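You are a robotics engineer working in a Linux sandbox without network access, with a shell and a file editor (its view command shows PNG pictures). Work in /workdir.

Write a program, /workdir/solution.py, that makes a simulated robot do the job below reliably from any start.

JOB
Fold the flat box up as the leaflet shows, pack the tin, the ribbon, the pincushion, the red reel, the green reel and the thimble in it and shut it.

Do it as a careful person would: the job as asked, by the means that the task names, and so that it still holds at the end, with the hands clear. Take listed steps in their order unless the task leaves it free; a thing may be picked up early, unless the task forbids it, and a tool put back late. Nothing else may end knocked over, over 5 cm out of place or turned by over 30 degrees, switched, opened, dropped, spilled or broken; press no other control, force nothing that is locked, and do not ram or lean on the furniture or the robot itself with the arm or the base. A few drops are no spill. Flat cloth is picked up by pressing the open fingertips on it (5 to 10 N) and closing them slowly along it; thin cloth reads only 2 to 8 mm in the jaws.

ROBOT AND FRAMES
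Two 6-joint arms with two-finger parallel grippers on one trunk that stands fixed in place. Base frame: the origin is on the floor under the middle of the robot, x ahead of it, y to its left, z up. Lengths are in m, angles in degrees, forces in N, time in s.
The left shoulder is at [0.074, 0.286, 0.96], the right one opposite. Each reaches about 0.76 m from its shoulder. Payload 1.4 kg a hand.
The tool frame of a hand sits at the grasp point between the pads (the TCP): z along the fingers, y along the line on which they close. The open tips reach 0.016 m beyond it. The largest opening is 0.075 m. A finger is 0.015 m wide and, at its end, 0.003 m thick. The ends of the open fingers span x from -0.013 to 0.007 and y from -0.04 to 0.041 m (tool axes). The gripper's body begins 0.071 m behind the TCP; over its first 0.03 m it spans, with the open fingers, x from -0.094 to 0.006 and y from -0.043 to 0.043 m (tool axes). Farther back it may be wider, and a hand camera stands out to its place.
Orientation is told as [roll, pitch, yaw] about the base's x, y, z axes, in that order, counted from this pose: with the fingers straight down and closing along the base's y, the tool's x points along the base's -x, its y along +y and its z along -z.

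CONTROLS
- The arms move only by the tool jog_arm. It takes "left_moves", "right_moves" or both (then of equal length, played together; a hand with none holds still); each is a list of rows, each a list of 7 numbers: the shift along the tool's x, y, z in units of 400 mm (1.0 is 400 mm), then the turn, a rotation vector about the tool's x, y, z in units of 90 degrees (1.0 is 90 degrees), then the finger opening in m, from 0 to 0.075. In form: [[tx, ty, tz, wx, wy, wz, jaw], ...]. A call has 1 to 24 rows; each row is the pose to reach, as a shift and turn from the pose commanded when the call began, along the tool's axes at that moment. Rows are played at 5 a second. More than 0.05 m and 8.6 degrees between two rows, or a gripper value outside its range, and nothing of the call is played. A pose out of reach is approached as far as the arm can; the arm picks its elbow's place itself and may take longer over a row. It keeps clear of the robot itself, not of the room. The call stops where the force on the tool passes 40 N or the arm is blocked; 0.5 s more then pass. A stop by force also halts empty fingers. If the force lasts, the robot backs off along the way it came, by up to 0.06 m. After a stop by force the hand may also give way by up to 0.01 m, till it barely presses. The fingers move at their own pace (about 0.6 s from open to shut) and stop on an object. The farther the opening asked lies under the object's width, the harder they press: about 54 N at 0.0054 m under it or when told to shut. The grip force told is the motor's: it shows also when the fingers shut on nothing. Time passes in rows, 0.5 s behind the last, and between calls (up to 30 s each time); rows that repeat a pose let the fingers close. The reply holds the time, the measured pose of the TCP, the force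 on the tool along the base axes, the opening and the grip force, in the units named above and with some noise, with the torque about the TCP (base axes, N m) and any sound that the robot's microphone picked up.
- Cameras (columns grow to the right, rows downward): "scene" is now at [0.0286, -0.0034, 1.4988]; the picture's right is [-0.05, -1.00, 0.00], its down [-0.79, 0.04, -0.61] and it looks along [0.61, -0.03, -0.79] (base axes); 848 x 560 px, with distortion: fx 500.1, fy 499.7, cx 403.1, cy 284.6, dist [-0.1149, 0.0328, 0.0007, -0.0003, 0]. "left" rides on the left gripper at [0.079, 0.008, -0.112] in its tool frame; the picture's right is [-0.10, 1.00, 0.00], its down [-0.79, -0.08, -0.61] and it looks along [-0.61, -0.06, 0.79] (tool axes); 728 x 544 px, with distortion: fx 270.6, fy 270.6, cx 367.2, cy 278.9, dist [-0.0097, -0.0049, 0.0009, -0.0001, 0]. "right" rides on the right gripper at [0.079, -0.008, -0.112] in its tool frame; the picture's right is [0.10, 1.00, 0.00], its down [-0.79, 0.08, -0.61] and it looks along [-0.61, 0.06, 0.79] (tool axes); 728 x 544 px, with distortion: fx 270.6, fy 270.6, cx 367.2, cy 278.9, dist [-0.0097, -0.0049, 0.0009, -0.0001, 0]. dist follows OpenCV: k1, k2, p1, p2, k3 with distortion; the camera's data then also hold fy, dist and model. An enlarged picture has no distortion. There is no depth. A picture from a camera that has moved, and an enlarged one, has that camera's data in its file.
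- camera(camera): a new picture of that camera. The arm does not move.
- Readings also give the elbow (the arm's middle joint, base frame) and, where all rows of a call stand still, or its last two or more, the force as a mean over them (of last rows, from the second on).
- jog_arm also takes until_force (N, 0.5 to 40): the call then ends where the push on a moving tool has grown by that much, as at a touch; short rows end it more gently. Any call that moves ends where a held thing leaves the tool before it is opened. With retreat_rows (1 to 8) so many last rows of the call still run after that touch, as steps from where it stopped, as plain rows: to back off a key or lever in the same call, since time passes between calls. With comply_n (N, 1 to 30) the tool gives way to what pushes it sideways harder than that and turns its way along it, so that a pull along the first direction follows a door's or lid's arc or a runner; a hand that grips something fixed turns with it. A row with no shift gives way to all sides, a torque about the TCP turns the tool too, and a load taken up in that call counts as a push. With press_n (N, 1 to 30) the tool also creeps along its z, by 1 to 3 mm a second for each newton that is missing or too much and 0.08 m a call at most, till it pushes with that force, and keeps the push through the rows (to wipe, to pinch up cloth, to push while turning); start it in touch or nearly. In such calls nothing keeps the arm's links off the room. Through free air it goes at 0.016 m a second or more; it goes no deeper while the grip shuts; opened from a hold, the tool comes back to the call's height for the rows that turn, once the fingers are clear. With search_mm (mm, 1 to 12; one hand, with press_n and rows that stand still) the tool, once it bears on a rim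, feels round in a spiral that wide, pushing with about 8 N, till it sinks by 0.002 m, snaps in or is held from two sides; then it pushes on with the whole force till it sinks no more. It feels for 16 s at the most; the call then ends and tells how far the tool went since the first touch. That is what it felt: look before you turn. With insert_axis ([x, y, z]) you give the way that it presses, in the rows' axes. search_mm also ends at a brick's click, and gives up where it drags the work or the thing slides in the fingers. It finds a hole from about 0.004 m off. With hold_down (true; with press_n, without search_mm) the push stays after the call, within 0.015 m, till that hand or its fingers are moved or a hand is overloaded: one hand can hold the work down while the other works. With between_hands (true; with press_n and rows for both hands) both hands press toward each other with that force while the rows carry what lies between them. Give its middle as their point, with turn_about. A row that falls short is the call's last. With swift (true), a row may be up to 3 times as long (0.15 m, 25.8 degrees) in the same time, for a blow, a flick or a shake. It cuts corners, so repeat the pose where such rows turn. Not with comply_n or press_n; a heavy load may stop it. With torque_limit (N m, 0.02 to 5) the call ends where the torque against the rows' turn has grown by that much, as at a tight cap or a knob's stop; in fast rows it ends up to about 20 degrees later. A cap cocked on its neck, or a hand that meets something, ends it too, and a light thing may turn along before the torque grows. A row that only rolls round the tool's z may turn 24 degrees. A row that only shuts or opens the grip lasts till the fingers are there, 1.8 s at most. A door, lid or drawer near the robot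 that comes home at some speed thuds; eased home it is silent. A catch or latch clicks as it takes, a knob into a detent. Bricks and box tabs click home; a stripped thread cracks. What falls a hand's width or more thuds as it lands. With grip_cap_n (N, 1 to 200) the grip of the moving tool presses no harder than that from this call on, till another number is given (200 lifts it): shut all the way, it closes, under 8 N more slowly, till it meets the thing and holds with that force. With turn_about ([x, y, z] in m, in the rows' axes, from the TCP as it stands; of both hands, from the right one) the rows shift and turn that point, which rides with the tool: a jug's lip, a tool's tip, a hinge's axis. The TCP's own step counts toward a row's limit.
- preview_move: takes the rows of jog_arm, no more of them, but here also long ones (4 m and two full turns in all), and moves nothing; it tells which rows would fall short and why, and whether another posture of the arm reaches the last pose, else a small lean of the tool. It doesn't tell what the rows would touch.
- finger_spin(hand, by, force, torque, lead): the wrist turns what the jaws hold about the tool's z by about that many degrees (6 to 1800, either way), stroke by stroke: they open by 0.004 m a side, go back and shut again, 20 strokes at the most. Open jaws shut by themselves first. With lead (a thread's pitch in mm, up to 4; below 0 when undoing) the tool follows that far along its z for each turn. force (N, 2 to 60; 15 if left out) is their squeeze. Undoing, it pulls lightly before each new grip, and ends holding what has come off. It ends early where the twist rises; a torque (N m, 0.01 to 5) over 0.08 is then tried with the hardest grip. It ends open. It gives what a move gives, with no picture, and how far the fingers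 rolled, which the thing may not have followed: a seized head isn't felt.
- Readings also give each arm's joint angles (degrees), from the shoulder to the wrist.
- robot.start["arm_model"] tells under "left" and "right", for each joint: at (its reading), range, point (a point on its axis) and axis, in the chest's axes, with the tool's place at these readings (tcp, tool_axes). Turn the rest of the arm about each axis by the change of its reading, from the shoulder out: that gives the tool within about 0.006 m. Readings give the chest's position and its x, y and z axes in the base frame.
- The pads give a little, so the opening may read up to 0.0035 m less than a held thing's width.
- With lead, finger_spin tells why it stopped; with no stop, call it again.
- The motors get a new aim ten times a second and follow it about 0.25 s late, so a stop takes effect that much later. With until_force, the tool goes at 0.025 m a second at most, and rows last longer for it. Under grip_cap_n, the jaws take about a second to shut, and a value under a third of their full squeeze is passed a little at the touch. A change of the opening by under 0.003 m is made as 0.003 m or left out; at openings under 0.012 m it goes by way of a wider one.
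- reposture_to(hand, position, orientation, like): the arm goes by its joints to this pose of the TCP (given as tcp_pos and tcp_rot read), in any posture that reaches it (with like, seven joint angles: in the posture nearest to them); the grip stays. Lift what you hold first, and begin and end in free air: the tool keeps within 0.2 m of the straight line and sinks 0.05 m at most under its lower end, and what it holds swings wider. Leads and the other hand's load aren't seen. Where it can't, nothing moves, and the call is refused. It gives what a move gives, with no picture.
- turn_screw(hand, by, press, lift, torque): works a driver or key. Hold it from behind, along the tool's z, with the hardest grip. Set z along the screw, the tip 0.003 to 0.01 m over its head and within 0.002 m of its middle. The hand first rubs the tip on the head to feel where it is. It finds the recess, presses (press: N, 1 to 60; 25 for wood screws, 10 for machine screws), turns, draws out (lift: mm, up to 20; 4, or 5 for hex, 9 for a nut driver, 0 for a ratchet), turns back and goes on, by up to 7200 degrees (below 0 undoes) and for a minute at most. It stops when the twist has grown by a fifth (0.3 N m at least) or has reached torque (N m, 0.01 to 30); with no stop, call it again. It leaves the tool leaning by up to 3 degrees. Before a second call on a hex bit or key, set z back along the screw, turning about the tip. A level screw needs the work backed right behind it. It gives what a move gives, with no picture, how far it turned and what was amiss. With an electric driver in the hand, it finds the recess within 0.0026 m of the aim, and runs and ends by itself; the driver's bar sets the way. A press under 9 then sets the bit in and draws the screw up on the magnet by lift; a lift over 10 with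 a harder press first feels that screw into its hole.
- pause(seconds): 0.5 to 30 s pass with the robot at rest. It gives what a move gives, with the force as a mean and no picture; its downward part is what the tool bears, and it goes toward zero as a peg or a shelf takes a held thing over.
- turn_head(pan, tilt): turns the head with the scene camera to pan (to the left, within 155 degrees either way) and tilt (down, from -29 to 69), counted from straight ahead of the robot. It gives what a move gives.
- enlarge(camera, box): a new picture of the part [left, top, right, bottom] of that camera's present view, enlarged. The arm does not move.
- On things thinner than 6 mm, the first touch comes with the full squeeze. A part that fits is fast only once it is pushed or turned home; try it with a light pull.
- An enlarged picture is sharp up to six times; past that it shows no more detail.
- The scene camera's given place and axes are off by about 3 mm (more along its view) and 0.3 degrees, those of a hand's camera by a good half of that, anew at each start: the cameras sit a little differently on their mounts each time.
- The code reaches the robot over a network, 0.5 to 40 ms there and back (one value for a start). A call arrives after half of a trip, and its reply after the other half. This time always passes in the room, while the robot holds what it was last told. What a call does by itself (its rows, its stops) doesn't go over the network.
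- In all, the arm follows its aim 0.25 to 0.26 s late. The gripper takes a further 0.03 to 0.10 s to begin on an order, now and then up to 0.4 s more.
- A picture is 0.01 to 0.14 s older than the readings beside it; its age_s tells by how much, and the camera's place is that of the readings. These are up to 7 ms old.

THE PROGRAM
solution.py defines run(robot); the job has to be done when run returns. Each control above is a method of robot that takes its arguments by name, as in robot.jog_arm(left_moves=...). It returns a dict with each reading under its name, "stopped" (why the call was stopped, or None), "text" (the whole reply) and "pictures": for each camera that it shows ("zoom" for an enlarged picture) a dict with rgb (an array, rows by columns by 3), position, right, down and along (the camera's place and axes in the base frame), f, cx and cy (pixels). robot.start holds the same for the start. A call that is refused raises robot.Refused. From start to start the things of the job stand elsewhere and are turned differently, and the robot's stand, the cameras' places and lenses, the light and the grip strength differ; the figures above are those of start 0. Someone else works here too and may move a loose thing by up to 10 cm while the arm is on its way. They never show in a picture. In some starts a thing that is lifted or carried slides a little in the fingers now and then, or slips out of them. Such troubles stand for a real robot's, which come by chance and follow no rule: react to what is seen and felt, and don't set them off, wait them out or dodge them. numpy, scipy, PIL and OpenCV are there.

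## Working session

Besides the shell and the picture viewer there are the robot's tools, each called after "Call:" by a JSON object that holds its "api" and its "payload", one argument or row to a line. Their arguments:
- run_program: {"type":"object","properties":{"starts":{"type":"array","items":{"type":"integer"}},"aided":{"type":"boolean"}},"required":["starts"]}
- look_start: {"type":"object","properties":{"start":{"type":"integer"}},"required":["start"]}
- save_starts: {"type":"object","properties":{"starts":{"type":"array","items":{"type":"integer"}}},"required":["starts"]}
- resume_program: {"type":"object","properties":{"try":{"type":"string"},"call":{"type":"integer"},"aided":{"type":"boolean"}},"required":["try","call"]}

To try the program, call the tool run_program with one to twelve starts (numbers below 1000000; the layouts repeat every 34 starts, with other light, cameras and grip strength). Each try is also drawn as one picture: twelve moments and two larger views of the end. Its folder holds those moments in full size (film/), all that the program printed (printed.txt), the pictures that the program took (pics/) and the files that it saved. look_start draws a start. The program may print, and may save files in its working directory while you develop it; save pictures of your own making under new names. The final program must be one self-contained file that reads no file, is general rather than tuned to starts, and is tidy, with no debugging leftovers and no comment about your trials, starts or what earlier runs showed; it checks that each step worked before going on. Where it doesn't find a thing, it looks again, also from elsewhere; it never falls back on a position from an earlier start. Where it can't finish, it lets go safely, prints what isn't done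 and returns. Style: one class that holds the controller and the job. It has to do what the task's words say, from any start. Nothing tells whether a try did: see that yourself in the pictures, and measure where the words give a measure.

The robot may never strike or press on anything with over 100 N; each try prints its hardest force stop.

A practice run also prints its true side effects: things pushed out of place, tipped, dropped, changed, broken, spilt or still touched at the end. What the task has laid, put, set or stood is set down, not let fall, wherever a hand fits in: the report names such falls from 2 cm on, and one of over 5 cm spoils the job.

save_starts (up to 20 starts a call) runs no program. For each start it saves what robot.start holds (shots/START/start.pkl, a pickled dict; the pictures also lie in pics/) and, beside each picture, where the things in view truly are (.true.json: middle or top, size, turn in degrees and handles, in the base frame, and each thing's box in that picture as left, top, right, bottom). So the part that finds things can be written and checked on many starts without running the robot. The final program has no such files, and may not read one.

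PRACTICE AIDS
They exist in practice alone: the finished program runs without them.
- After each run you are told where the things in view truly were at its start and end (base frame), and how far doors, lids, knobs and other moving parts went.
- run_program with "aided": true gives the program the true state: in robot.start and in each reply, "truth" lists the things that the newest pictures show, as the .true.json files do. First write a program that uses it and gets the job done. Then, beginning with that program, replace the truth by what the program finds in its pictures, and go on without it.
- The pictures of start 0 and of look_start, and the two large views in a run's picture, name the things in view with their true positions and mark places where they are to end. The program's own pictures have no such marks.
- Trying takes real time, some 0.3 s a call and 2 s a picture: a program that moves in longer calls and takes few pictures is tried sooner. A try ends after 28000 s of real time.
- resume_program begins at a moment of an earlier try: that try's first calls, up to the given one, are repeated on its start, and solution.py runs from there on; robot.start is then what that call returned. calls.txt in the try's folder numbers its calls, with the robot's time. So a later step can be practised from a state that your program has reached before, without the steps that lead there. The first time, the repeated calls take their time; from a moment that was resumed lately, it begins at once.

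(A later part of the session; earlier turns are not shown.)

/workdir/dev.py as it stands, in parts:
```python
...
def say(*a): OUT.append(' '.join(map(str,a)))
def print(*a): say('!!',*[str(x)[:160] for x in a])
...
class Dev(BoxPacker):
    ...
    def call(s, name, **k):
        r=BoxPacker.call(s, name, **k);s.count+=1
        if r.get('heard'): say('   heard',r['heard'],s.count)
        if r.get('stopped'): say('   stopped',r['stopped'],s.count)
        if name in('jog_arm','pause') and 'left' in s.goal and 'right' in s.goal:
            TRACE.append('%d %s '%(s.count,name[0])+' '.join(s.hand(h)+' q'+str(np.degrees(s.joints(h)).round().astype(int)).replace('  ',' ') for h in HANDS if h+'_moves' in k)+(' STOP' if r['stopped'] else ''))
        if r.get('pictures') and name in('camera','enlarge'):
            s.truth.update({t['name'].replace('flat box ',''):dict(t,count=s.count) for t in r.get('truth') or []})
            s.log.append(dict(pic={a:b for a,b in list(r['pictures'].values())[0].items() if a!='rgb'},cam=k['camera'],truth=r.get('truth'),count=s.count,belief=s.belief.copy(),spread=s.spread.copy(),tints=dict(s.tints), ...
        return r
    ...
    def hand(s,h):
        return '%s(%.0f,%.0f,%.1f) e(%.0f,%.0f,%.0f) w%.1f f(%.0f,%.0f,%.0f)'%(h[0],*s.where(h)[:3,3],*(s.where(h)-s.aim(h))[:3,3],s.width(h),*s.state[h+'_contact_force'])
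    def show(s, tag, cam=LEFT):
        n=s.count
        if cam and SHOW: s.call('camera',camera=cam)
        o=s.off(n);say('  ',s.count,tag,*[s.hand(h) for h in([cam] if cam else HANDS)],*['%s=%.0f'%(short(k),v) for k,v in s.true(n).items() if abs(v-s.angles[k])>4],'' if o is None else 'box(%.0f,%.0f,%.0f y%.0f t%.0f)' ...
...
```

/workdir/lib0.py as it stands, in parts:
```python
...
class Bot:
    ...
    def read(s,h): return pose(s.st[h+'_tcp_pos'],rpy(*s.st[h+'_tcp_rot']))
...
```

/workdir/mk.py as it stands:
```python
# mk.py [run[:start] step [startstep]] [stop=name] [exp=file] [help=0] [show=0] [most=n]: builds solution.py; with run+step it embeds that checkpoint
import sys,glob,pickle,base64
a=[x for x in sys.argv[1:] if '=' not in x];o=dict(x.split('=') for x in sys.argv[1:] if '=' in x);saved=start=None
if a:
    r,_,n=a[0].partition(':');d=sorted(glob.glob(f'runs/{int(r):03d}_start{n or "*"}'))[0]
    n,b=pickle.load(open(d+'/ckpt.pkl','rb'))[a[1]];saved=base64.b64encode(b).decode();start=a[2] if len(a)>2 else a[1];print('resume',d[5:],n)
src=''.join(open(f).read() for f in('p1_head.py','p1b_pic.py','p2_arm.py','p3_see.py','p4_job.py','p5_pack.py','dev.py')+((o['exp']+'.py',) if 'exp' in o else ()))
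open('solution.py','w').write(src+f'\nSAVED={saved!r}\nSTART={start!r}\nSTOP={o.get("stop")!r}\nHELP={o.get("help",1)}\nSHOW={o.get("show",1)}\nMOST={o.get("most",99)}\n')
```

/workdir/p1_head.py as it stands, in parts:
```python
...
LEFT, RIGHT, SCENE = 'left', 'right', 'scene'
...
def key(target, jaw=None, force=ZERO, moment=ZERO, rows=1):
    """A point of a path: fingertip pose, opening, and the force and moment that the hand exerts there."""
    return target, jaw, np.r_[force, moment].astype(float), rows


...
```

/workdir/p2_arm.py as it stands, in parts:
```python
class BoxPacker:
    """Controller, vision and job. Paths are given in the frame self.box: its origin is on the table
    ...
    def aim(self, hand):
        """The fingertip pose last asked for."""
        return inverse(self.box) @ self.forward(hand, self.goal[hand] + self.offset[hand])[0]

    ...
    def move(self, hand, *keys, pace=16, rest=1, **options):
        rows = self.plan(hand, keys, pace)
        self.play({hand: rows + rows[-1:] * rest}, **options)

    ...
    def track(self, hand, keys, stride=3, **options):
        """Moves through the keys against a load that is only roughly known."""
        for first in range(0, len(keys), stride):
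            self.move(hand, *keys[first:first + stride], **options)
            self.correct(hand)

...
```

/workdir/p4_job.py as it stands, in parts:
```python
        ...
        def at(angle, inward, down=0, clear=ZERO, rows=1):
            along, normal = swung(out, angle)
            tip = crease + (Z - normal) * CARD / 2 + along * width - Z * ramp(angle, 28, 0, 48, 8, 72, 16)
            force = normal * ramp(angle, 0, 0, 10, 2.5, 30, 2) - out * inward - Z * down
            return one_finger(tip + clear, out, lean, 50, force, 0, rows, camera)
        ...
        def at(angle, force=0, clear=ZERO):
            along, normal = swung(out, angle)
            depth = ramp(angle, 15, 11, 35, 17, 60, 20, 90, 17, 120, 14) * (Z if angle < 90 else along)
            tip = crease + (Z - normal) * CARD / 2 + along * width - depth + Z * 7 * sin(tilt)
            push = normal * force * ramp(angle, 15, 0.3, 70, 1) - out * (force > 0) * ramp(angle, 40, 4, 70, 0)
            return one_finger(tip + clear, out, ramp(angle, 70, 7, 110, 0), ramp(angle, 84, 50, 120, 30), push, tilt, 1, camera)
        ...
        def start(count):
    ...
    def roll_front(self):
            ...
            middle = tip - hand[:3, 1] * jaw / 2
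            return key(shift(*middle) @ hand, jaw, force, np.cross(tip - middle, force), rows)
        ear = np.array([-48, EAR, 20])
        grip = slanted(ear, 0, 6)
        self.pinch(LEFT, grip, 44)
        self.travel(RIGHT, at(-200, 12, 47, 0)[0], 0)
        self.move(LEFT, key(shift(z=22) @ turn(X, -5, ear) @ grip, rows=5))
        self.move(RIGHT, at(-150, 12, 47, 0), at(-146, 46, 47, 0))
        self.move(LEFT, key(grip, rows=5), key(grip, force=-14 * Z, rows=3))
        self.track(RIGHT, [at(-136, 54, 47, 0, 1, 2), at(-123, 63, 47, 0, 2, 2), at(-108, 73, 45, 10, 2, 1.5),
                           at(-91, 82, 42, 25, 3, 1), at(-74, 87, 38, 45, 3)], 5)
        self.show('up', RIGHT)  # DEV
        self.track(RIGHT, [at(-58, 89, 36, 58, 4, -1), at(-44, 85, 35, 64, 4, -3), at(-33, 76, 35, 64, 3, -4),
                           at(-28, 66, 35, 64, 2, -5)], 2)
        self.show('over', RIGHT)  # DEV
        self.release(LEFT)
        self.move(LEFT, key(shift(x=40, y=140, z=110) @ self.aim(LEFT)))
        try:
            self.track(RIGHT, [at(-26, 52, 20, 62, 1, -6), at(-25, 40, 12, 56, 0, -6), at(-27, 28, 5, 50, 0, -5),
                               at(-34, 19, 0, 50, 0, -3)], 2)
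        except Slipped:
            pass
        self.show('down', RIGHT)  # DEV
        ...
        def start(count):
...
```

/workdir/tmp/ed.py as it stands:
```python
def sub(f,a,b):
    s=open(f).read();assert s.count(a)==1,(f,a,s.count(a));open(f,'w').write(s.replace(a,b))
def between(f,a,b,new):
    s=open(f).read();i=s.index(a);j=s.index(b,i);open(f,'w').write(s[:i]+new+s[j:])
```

View /workdir/tmp/m1.png

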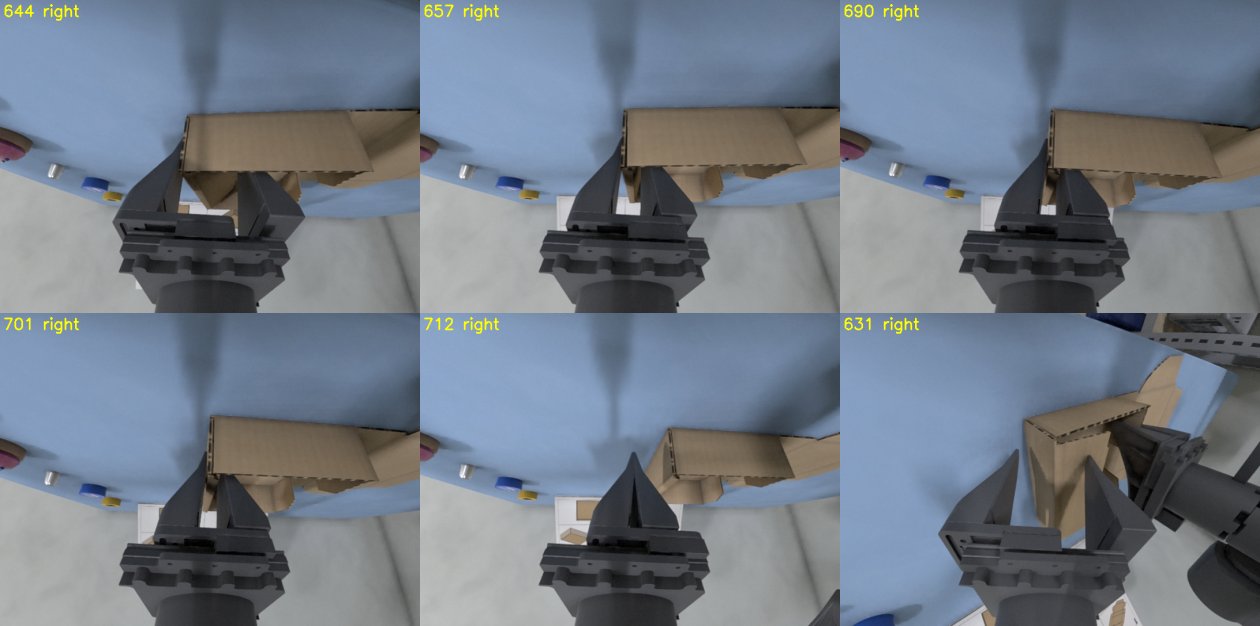

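```bash
cd /workdir && ls runs/064_start3; sed -n '686,694p' runs/064_start3/calls.txt; sed -n '653,657p' runs/064_start3/calls.txt; grep -rhi "short\|commanded" runs/03[3-7]*/printed.txt | cut -c1-420 | sort | uniq | head -8; python3 - <<'E'
import pickle
s=pickle.load(open('shots/19/start.pkl','rb'));print([k for k in s]);print(s['arm_model']['right']['range'])
E
```

```text
calls.txt
ckpt.pkl
dev.txt
film
film.png
log.pkl
pics
printed.txt
solution.py
trace.pkl
686 654.1 s preview_move
687 656.3 s jog_arm
688 656.3 s preview_move
689 657.4 s jog_arm
690 657.4 s camera
691 657.5 s preview_move
692 659.2 s jog_arm
693 659.2 s preview_move
694 660.7 s jog_arm
653 630.3 s preview_move
654 631.4 s jog_arm
655 631.4 s preview_move
656 633.9 s jog_arm
657 633.9 s camera
   preview 130 left hand would fall short: row 5, 6, 7, 8, 9, 10, 11, 12, 13, 14, 15 (row 5: the arm would meet the other arm; short by 0.016 m and 3.0 degrees; no clear posture reaches the last pose from here; it d
   preview 132 left hand would fall short: row 2, 3, 4, 5, 6, 7, 8, 9, 10, 11, 12, 13, 14, 15, 16, 17, 18, 19, 20, 21, 22 (row 2: the arm would meet the other arm; short by 0.006 m and 1.0 degrees; no clear posture 
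   preview 76 left hand would fall short: row 9, 10, 11, 12, 13, 14, 15 (row 9: the arm would meet the other arm; short by 0.008 m and 1.0 degrees; no clear posture reaches the last pose from here; it does with the
FAILED the arm was stopped: stopped in row 12 (right hand): the arm was blocked; the commanded pose is now the measured one
FAILED the arm was stopped: stopped in row 15 (left hand): the force on the tool passed its limit at 62 N (the readings are from after the stop); the commanded pose is now the measured one
['stopped', 'text', 'clock', 'left_tcp_pos', 'left_tcp_rot', 'left_contact_force', 'left_moment', 'left_grip_width', 'left_finger_force', 'left_joint angles', 'left_elbow', 'right_tcp_pos', 'right_tcp_rot', 'right_contact_force', 'right_moment', 'right_grip_width', 'right_finger_force', 'right_joint angles', 'right_elbow', 'chest position', 'chest axes', 'head pan, tilt', 'pictures', 'arm_model']
[[-148.0, 173.0], [-88.0, 118.0], [0.0, 0.0], [2.0, 175.0], [-88.0, 88.0], [2.0, 178.0], [-118.0, 118.0]]
```

```bash
cd /workdir && python3 - <<'E'
exec(open('/workdir/tmp/ed.py').read())
sub('dev.py',"        r=BoxPacker.call(s, name, **k);s.count+=1\n","""        t0=s.state['clock'];r=BoxPacker.call(s, name, **k);s.count+=1
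        if name=='jog_arm' and not r.get('stopped') and 0<s.state['clock']-t0<len(k.get('left_moves') or k['right_moves'])*.2+.3: OUT.append('   SHORT %d %s'%(s.count,r['text'][:700].replace('\\n',' | ')))
""")
sub('p4_job.py','''        self.move(LEFT, key(grip, rows=5), key(grip, force=-14 * Z, rows=3))
        self.track(RIGHT, [at(-136, 54, 47, 0, 1, 2), at(-123, 63, 47, 0, 2, 2), at(-108, 73, 45, 10, 2, 1.5),
                           at(-91, 82, 42, 25, 3, 1), at(-74, 87, 38, 45, 3)], 5)
''','''        self.move(LEFT, key(grip, rows=5), key(grip, force=-23 * Z - 3 * Y, rows=5))
        self.track(RIGHT, [at(-136, 54, 47, 0, 1, 2), at(-123, 63, 47, 0, 2, 2), at(-108, 74, 45, 10, 2, 1.5),
                           at(-91, 84, 42, 25, 3, 1), at(-74, 91, 38, 45, 3)], 5)
''')
sub('p4_job.py','''        self.track(RIGHT, [at(-58, 89, 36, 58, 4, -1), at(-44, 85, 35, 64, 4, -3), at(-33, 76, 35, 64, 3, -4),
                           at(-28, 66, 35, 64, 2, -5)], 2)
''','''        self.track(RIGHT, [at(-58, 96, 36, 58, 4, -1), at(-42, 92, 35, 64, 4, -2), at(-30, 81, 35, 64, 3, -4),
                           at(-25, 66, 35, 64, 2, -5)], 2)
''')
E
cat > e2.py <<'E'
def latch(s):
    grip=s.aim(RIGHT);s.sounds.clear()
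    def st(t):
        say('  ',t,s.hand(RIGHT),'g%.0f'%s.state['right_finger_force'],'t%.1f'%s.state['clock'])
        if any('click' in x for x in s.sounds): s.show('clicked',RIGHT);raise KeyboardInterrupt('click at '+t)
    s.grip(RIGHT,0,200);st('full');s.show('full',RIGHT)
    for cap in (20,12,6,3): s.grip(RIGHT,0,cap);st('cap%d'%cap)
    s.show('loose',RIGHT)
    s.grip(RIGHT,0,200);st('full')
    s.move(RIGHT,key(grip,force=-18*Z,rows=6),rest=3);st('press')
    for cap in (20,12,6,3): s.grip(RIGHT,0,cap);st('pcap%d'%cap)
    s.show('loose',RIGHT)
    raise KeyboardInterrupt('no click')
Dev.latch_front=latch
E
python3 mk.py 64:3 front exp=e2 help=0 most=1
```

```text
resume 064_start3 598
```

Call:
{"api": "resume_program", "payload": {
  "try": "064_start3",
  "call": 598,
  "aided": true
}}

```text
start 3: the program ran to its end; ended at 647 s after 74 calls; force stops 0; side effects: none; picture: runs/065_start3/film.png
truly, at the start (base frame, m): flat box middle [0.461, 0.24, 0.741], turned 45.0 degrees; tin middle [0.564, -0.054, 0.75], turned -175.0 degrees; flat box inside top [0.46, 0.241, 0.743], turned 45.0 degrees; ribbon middle [0.683, -0.071, 0.75], turned -20.0 degrees; pincushion middle [0.395, -0.073, 0.754], turned -77.0 degrees; red reel middle [0.31, -0.071, 0.755], turned -98.0 degrees; green reel middle [0.322, 0.054, 0.755], turned 121.0 degrees; thimble middle [0.486, -0.078, 0.751], turned -69.0 degrees; flat box left back ear middle [0.316, 0.226, 0.741], turned to 0.0 degrees (shut 90.0, open 0.0); flat box back wall middle [0.396, 0.306, 0.741], turned to -0.0 degrees (shut 90.0, open 0.0); flat box left side middle [0.381, 0.16, 0.741], turned to -0.0 degrees (shut 90.0, open 0.0); flat box left lid wing middle [0.259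, 0.299, 0.741], turned to 0.0 degrees (shut 90.0, open 0.0); flat box lid middle [0.334, 0.369, 0.741], turned to -0.0 degrees (shut 90.0, open 0.0); flat box left front ear middle [0.446, 0.095, 0.741], turned to -0.0 degrees (shut 90.0, open 0.0); flat box right back ear middle [0.476, 0.385, 0.741], turned to 0.0 degrees (shut 90.0, open 0.0); flat box front wall middle [0.527, 0.174, 0.741], turned to -0.0 degrees (shut 90.0, open 0.0)
truly, at the end (base frame, m): flat box middle [0.39, 0.228, 0.742], turned 0.0 degrees; tin middle [0.564, -0.054, 0.75], turned -175.0 degrees; flat box inside top [0.39, 0.23, 0.743], turned 0.0 degrees; ribbon middle [0.683, -0.071, 0.75], turned -20.0 degrees; pincushion middle [0.395, -0.073, 0.754], turned -77.0 degrees; red reel middle [0.31, -0.071, 0.755], turned -98.0 degrees; green reel middle [0.325, -0.16, 0.755], turned 116.0 degrees; thimble middle [0.486, -0.078, 0.751], turned -69.0 degrees; flat box wall top middle [0.39, 0.165, 0.795], turned to 76.2 degrees (shut 90.0, open 0.0); flat box front wall middle [0.39, 0.161, 0.768], turned to 89.6 degrees (shut 90.0, open 0.0); flat box lid flap middle [0.39, 0.493, 0.742], turned to 0.3 degrees (shut 90.0, open 0.0); flat box inner wall middle [0.39, 0.168, 0.77], turned to 102.8 degrees (shut 90.0, open 0.0); flat box left front ear middle [0.332, 0.165, 0.769], turned to 89.6 degrees (shut 90.0, open 0.0); flat box left lid wing middle [0.289, 0.413, 0.742], turned to 1.3 degrees (shut 90.0, open 0.0); flat box lid middle [0.39, 0.409, 0.742], turned to -0.0 degrees (shut 90.0, open 0.0); flat box right lid wing middle [0.492, 0.412, 0.742], turned to 0.1 degrees (shut 90.0, open 0.0)
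truly, parts that move: flat box left back ear turns from 90 (shut) to 0 (open) degrees: 0 at the start, -29 to 158 on the way, 90 at the end; flat box back wall turns from 90 (shut) to 0 (open) degrees: -0 at the start, -0.8 to 13.5 on the way, 1.6 at the end; flat box left side turns from 90 (shut) to 0 (open) degrees: -0 at the start, -0 to 147.2 on the way, 88.5 at the end; flat box left lid wing turns from 90 (shut) to 0 (open) degrees: 0 at the start, 0 to 1.4 on the way, 1.3 at the end; flat box lid turns from 90 (shut) to 0 (open) degrees: -0 at the start, -0.9 to 0.3 on the way, -0 at the end; flat box left front ear turns from 90 (shut) to 0 (open) degrees: -0 at the start, -29.1 to 155.4 on the way, 89.6 at the end; flat box right back ear turns from 90 (shut) to 0 (open) degrees: 0 at the start, -22.7 to 152.2 on the way, 87.7 at the end; flat box front wall turns from 90 (shut) to 0 (open) degrees: -0 at the start, -3.3 to 90.5 on the way, 89.6 at the end
front FAILED folding the front wall fw1 | 1 troubles, 672 calls 73 s
```

```bash
cd /workdir && cut -c1-800 $(ls -d runs/* | tail -1)/dev.txt; echo; cut -c1-170 runs/064_start4/dev.txt | head -50
```

```text
# front 598 t584
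 > folding the front wall 0 598
  603 g l [-1.2 -0.6 -0.1] off(-6,6,4 y1.4)
   626 up r(-43,-82,88.2) e(2,10,11) w44.8 f(-3,-5,1) nbe=96 fro=89 top=6 inn=5 box(0,10,5 y7 t1)
   631 over r(-46,-54,37.3) e(-1,-3,-10) w64.8 f(-2,-4,5) nbe=95 fro=90 top=82 inn=13 box(-2,9,4 y6 t0)
   stopped stopped in row 4 (right hand): the held thing left the tool; the commanded pose is now the measured one 643
   restate r(-52,-61,17.1) e(-0,0,0) w49.0 f(0,-0,1)
   645 down r(-52,-61,17.1) e(0,-0,0) w49.0 f(-0,-2,-1) fro=88 top=96 inn=37 ffe=90 box(3,-7,10 y3 t4)
   full r(-52,-61,17.2) e(-0,-0,0) w8.4 f(-0,0,-1) g57 t628.7
   648 full r(-52,-61,17.2) e(-0,-0,0) w8.4 f(-0,0,-1) top=75 inn=106 ffe=90 box(5,9,18 y1 t7)
   cap20 r(-52,-61,17.0) e(-0,-1,0) w8.8 f(-1,-0,-0) g24 t629.8
   cap12 r(-52,-61,17.0) e(0,-1,0) w9.1 f(-1,0,-0) g13 t630.9
   cap6 r(-52,-62,16.8) e(-1,-1,0) w9.1 f(-0,-2,0) g6 t632.1
   cap3 r(-52,-62,16.8) e(-1,-1,0) w9.1 f(-2,-3,0) g7 t633.2
   657 loose r(-52,-62,16.8) e(-1,-1,0) w9.1 f(-2,-3,0) top=74 inn=106 ffe=90 box(5,9,17 y1 t7)
   full r(-53,-63,16.7) e(-1,-2,-0) w8.4 f(-2,-4,-0) g57 t634.3
   restate r(-53,-63,16.7) e(-0,0,0) w8.4 f(-2,-4,-0)
!! folding the front wall: the arm was stopped: right hand would fall short: row 3, 4, 5, 6, 7, 8, 9 (row 3: the arm would meet the robot's body; short by 0.009 m 
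  672 S (397,222,-0.9) off(-7,6,4 y0.9) fro=89/90 top=81/76 inn=99/103 c [0, 0, 0]
 > folding the front wall 1 672
FAILED folding the front wall

# bear 0 t0
   restate r(-95,-388,197.7) e(-0,-0,0) w75.1 f(1,-0,-0)
  9 S (372,53,6.2) off(-6,3,1 y-0.2) c [0]
  edge 203 leaflet 535 far 350 near 390 [-0.8  0.1 -0.4 -1.  -2.2  1.8 -0.5 -0.1  0.6 -0.8 -0.1 -1.3] [-4.1  4.9  1.3 -0.2  0. ]
# room 44 t61
  47 things tin[ 2 -6] rib[ 2 -5] pin[-1 -5] red[ 1 -6] gre[ 2 -5] thi[ 1 -4]
# place 47 t63
 > placing the box 0 47
   71 dragged l(74,363,9.1) e(8,7,3) w0.0 f(-2,-6,7) r(8,-48,8.5) e(0,4,2) w0.0 f(-2,-7,8) 
  82 S (367,144,3.8) off(-3,4,2 y0.2) c [0, 0, 0]
 > placing the box 1 82
   104 dragged l(65,348,9.2) e(9,-0,3) w0.0 f(-2,-7,9) r(12,-57,9.5) e(-1,2,3) w0.0 f(-2,-7,8) 
!! placing the box: the left hand cannot reach [315. 481. 930.]
# far 112 t123
 > folding the far side 0 112
  117 g r [-7.4 -2.4 -0.6] off(-0,1,3 y-0.0)
  130 g l [-4.8 -0.7 -0.2] off(-5,2,2 y-0.2)
   145 lift l(90,-9,49.7) e(5,-1,12) w50.0 f(9,-1,1) fs=56 box(-6,3,2 y1 t0)
!! folding the far side: the left hand cannot reach [326. 484. 929.]
 > folding the far side 1 155
  160 g r [ 0.3 -1.  -0.1] off(-5,2,3 y0.4)
  171 g l [ 4.1 -2.9  0.3] off(-1,-1,2 y-0.0)
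   186 lift l(69,16,34.3) e(-16,4,-3) w50.0 f(9,-0,-4) fs=84 box(-1,0,3 y-0 t0)
!! folding the far side: the left hand cannot reach [321. 489. 929.]
 > folding the far side 2 196
  201 g r [-2.5  0.2 -0.1] off(-3,-0,3 y-0.2)
  214 g l [-1.5  2.2  0.1] off(-5,2,2 y-0.2)
   229 lift l(68,-19,32.2) e(-17,3,-6) w50.0 f(8,-1,-5) fs=80 box(-5,3,2 y1 t0)
!! folding the far side: the left hand cannot reach [325. 487. 929.]
 > folding the far side 3 239
  244 g r [-0.1 -2.2 -0.1] off(-4,1,3 y0.5)
  259 g l [-0.8 -3.1 -0.1] off(-5,-1,2 y0.1)
   274 lift l(65,26,34.2) e(-20,4,-4) w50.0 f(8,1,-4) fs=82 box(-6,1,3 y1 t0)
!! folding the far side: the left hand cannot reach [325. 492. 929.]
 > folding the far side 4 284
  289 g r [ 1.3 -0.  -0. ] off(-5,0,3 y0.3)
  302 g l [-0.7  1.1 -0. ] off(-4,1,2 y0.3)
   315 lift l(67,6,30.9) e(-18,4,-8) w50.0 f(8,0,-4) fs=78 box(-5,2,2 y1 t0)
!! folding the far side: the left hand cannot reach [325. 491. 929.]
 > folding the far side 5 325
FAILED folding the far side
```

```bash
cd /workdir && (sed -n '1,/# near/p' runs/064_start34/dev.txt; sed -n '/packing the green reel 0/,$p' runs/064_start34/dev.txt) | cut -c1-150 | head -75; sed -n '1,/# near/p' runs/064_start14/dev.txt | cut -c1-150
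```

```text
# bear 0 t0
   restate r(-111,-409,240.5) e(-0,0,-0) w75.1 f(0,-0,0)
  9 S (505,106,1.0) off(-7,0,1 y0.0) c [0]
  edge 338 leaflet 785 far 433 near 460 [ 0.6 -0.4  0.2 -0.9  0.9  2.6 -1.   0.3  0.2  1.4  0.  -3.3] [-1.3  5.6  0.6  0.8  0. ]
# room 44 t60
  47 things tin[ 2 -7] rib[ 0 -5] pin[-3 -3] red[ 0 -5] gre[ 1 -8] thi[-3 -5]
# place 47 t62
 > placing the box 0 47
   69 dragged l(-69,366,10.5) e(2,1,4) w0.0 f(-0,-5,6) r(-62,-39,7.7) e(1,-4,1) w0.0 f(-1,-7,10) 
  80 S (442,200,1.2) off(-1,4,2 y0.8) c [0, 0, 0]
# far 80 t95
 > folding the far side 0 80
  85 g r [ 2.3 -0.9 -0.4] off(0,3,1 y0.8)
!! folding the far side: the left hand cannot reach [563. 195. 826.]
  104 S (441,199,1.2) off(-0,6,1 y0.8) fs=-1/nan fbe=1/nan ffe=-0/0 c [0, 0, 0]
 > folding the far side 1 104
  109 g r [ 1.8 -1.8 -0.3] off(1,4,1 y0.7)
  124 g l [-3.5 -1.3 -0.4] off(-2,4,1 y0.7)
   139 lift l(41,23,32.8) e(-43,11,-4) w50.5 f(7,-2,-1) fs=5 box(-6,6,1 y3 t0)
  152 S (440,201,3.7) off(-1,7,2 y0.3) fs=5/nan fbe=1/nan ffe=0/0 c [0, 0, 0]
 > folding the far side 2 152
  157 g r [ 1.5 -1.6 -0.1] off(0,5,2 y0.1)
!! folding the far side: the left hand cannot reach [563. 189. 825.]
  178 S (439,202,3.7) off(-1,6,1 y0.3) fs=4/nan fbe=1/nan ffe=-0/nan c [0, 0, 0]
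 > folding the far side 3 178
  183 g r [ 0.9 -1.  -0.1] off(0,5,1 y0.0)
  196 g l [-2.  -1.2 -0.2] off(-2,4,1 y0.1)
   211 lift l(75,29,40.0) e(-10,7,2) w50.2 f(8,-1,0) ns=0 fs=69 box(-4,8,1 y3 t0)
  224 S (436,204,6.0) off(-2,8,1 y1.0) fs=30/nan fbe=1/nan ffe=0/0 c [0, 0, 0]
 > folding the far side 4 224
  229 g r [ 1.2 -2.  -0. ] off(-0,6,2 y0.7)
  240 g l [-1.2  0.1  0. ] off(-1,6,1 y0.8)
   264 over l(39,33,25.7) e(1,5,0) w29.4 f(9,1,7) fbe=-16 fs=142 ffe=-16 box(-4,7,1 y3 t0)
  277 S (434,205,8.1) off(-1,8,2 y0.9) fs=84/nan fbe=-4/nan ffe=-4/-4 c [0, 0, 0]
# near 277 t265
 > packing the green reel 0 1332
   way green reel [ 786. -268.] (55, 0, 0) 15 jaw 62 room 2 head 13
   seen [0.1 1.1]
   1342 picked r(339,-324,14.9) e(-2,0,-6) w0.0 f(-2,-1,2) top=81 box(-1,6,2 y0 t0)
!! packing the green reel: the fingers hold 0 mm instead of the green reel
  1347 S (433,57,-0.3) off(-1,6,2 y0.3) top=76/81 c [0]
  1350 things gre[ -2 -11] thi[-5 -8] in:red[-49 -27  17]
 > packing the green reel 1 1350
   way green reel [ 792. -271.] (55, 0, 0) 15 jaw 62 room 2 head -8
   seen [ 4.3 -2.8]
!! packing the green reel: the right hand cannot reach [ 782. -272.  760.]
  1360 S (433,57,-0.3) off(-1,6,2 y0.3) top=76/81 c [0]
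  1363 things gre[ -2 -11] thi[-5 -8] in:red[-49 -27  17]
 > packing the green reel 2 1363
   way green reel [ 792. -271.] (55, 0, 0) 15 jaw 62 room 2 head 12
   seen [-0.   0.9]
!! packing the green reel: the right hand cannot reach [ 784. -272.  760.]
  1373 S (433,57,-0.3) off(-1,6,2 y0.3) top=76/81 c [0]
  1376 things gre[ -2 -11] thi[-5 -8] in:red[-49 -27  17]
 > packing the green reel 3 1376
   way green reel [ 792. -271.] (55, 0, 0) 15 jaw 62 room 2 head -8
   seen [-1.6 -1.7]
   1390 picked r(339,-328,10.7) e(-3,-3,-10) w0.0 f(-1,1,0) top=81 box(-1,6,2 y0 t0)
!! packing the green reel: the fingers hold 0 mm instead of the green reel
  1397 S (433,57,-0.3) off(-1,6,2 y0.3) top=76/81 c [0]
  1400 things gre[ -1 -11] thi[-4 -9] in:red[-49 -27  17]
 > packing the green reel 4 1400
   way green reel [ 793. -271.] (55, 0, 0) 15 jaw 62 room 2 head 2
   seen [-6.7 -1. ]
   1412 picked r(345,-330,22.1) e(1,-2,1) w0.0 f(-6,0,2) box(-1,6,2 y0 t0)
!! packing the green reel: the fingers hold 0 mm instead of the green reel
  1419 S (433,57,-0.3) off(-1,6,2 y0.3) top=76/81 c [0]
  1422 things gre[ -1 -12] thi[-4 -8] in:red[-49 -27  17]
 > packing the green reel 5 1422
FAILED packing the green reel
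# bear 0 t0
   restate r(-177,-650,265.1) e(0,0,-0) w75.0 f(1,0,-1)
  9 S (336,218,137.9) off(-0,1,1 y0.1) c [0]
  edge 183 leaflet 590 far 390 near 390 [-2.2  0.7 -0.3  4.8 -0.3 -1.   2.  -0.9  1.3 -2.2 -0.2  1. ] [-16.4  -4.6   1.8  -1.4   0. ]
# room 44 t60
  47 things tin[-4  3] rib[-4 10] pin[-8  9] red[-5  5] gre[-4  6] thi[-5  8]
# place 47 t62
 > placing the box 0 47
   71 dragged l(-76,-159,8.1) e(11,3,2) w0.0 f(-7,4,9) r(-137,55,10.2) e(-6,-4,4) w0.0 f(6,2,9) 
  82 S (360,209,101.7) off(-11,-14,3 y-1.7) c [0, 0, 0]
 > placing the box 1 82
   108 dragged l(57,-134,8.4) e(2,-0,2) w0.0 f(-6,3,7) r(-128,25,10.7) e(0,-7,4) w0.0 f(7,0,8) 
  119 S (382,209,56.4) off(1,-17,3 y-1.4) c [0, 0, 0]
 > placing the box 2 119
   145 dragged l(154,56,7.8) e(3,3,1) w0.0 f(-6,1,10) r(-138,-64,10.7) e(2,-3,4) w0.0 f(6,0,8) 
  156 S (388,212,38.7) off(6,-17,2 y-1.7) c [0, 0, 0]
 > placing the box 3 156
   178 dragged l(175,69,7.8) e(8,-1,2) w0.0 f(-6,0,5) r(-110,-81,11.5) e(8,-5,5) w0.0 f(7,0,9) 
  189 S (386,233,4.6) off(15,-10,2 y-1.6) c [0, 0, 0]
# far 189 t197
 > folding the far side 0 189
  194 g r [ 0.7 -0.3 -0.4] off(15,-11,2 y-1.8)
  209 g l [-6.9  0.5  0. ] off(9,-10,1 y-1.8)
   224 lift l(52,1,37.1) e(-32,9,-1) w50.0 f(3,-0,-1) fs=14 box(9,-9,1 y-2 t0)
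  237 S (386,233,5.3) off(15,-9,2 y-2.3) fs=12/nan fbe=1/nan ffe=-0/nan c [0, 0, 0]
 > folding the far side 1 237
  242 g r [-0.4 -0.4 -0.2] off(15,-10,2 y-2.5)
  255 g l [-6.1  0.9  0.1] off(10,-6,1 y-2.7)
   279 over l(33,27,28.3) e(-5,-1,3) w29.3 f(5,1,9) fs=145 fbe=-23 box(10,-5,1 y-2 t0)
  292 S (387,236,5.8) off(15,-9,2 y-1.8) fs=86/nan fbe=-9/nan ffe=-9/-8 c [0, 0, 0]
# near 292 t288
```

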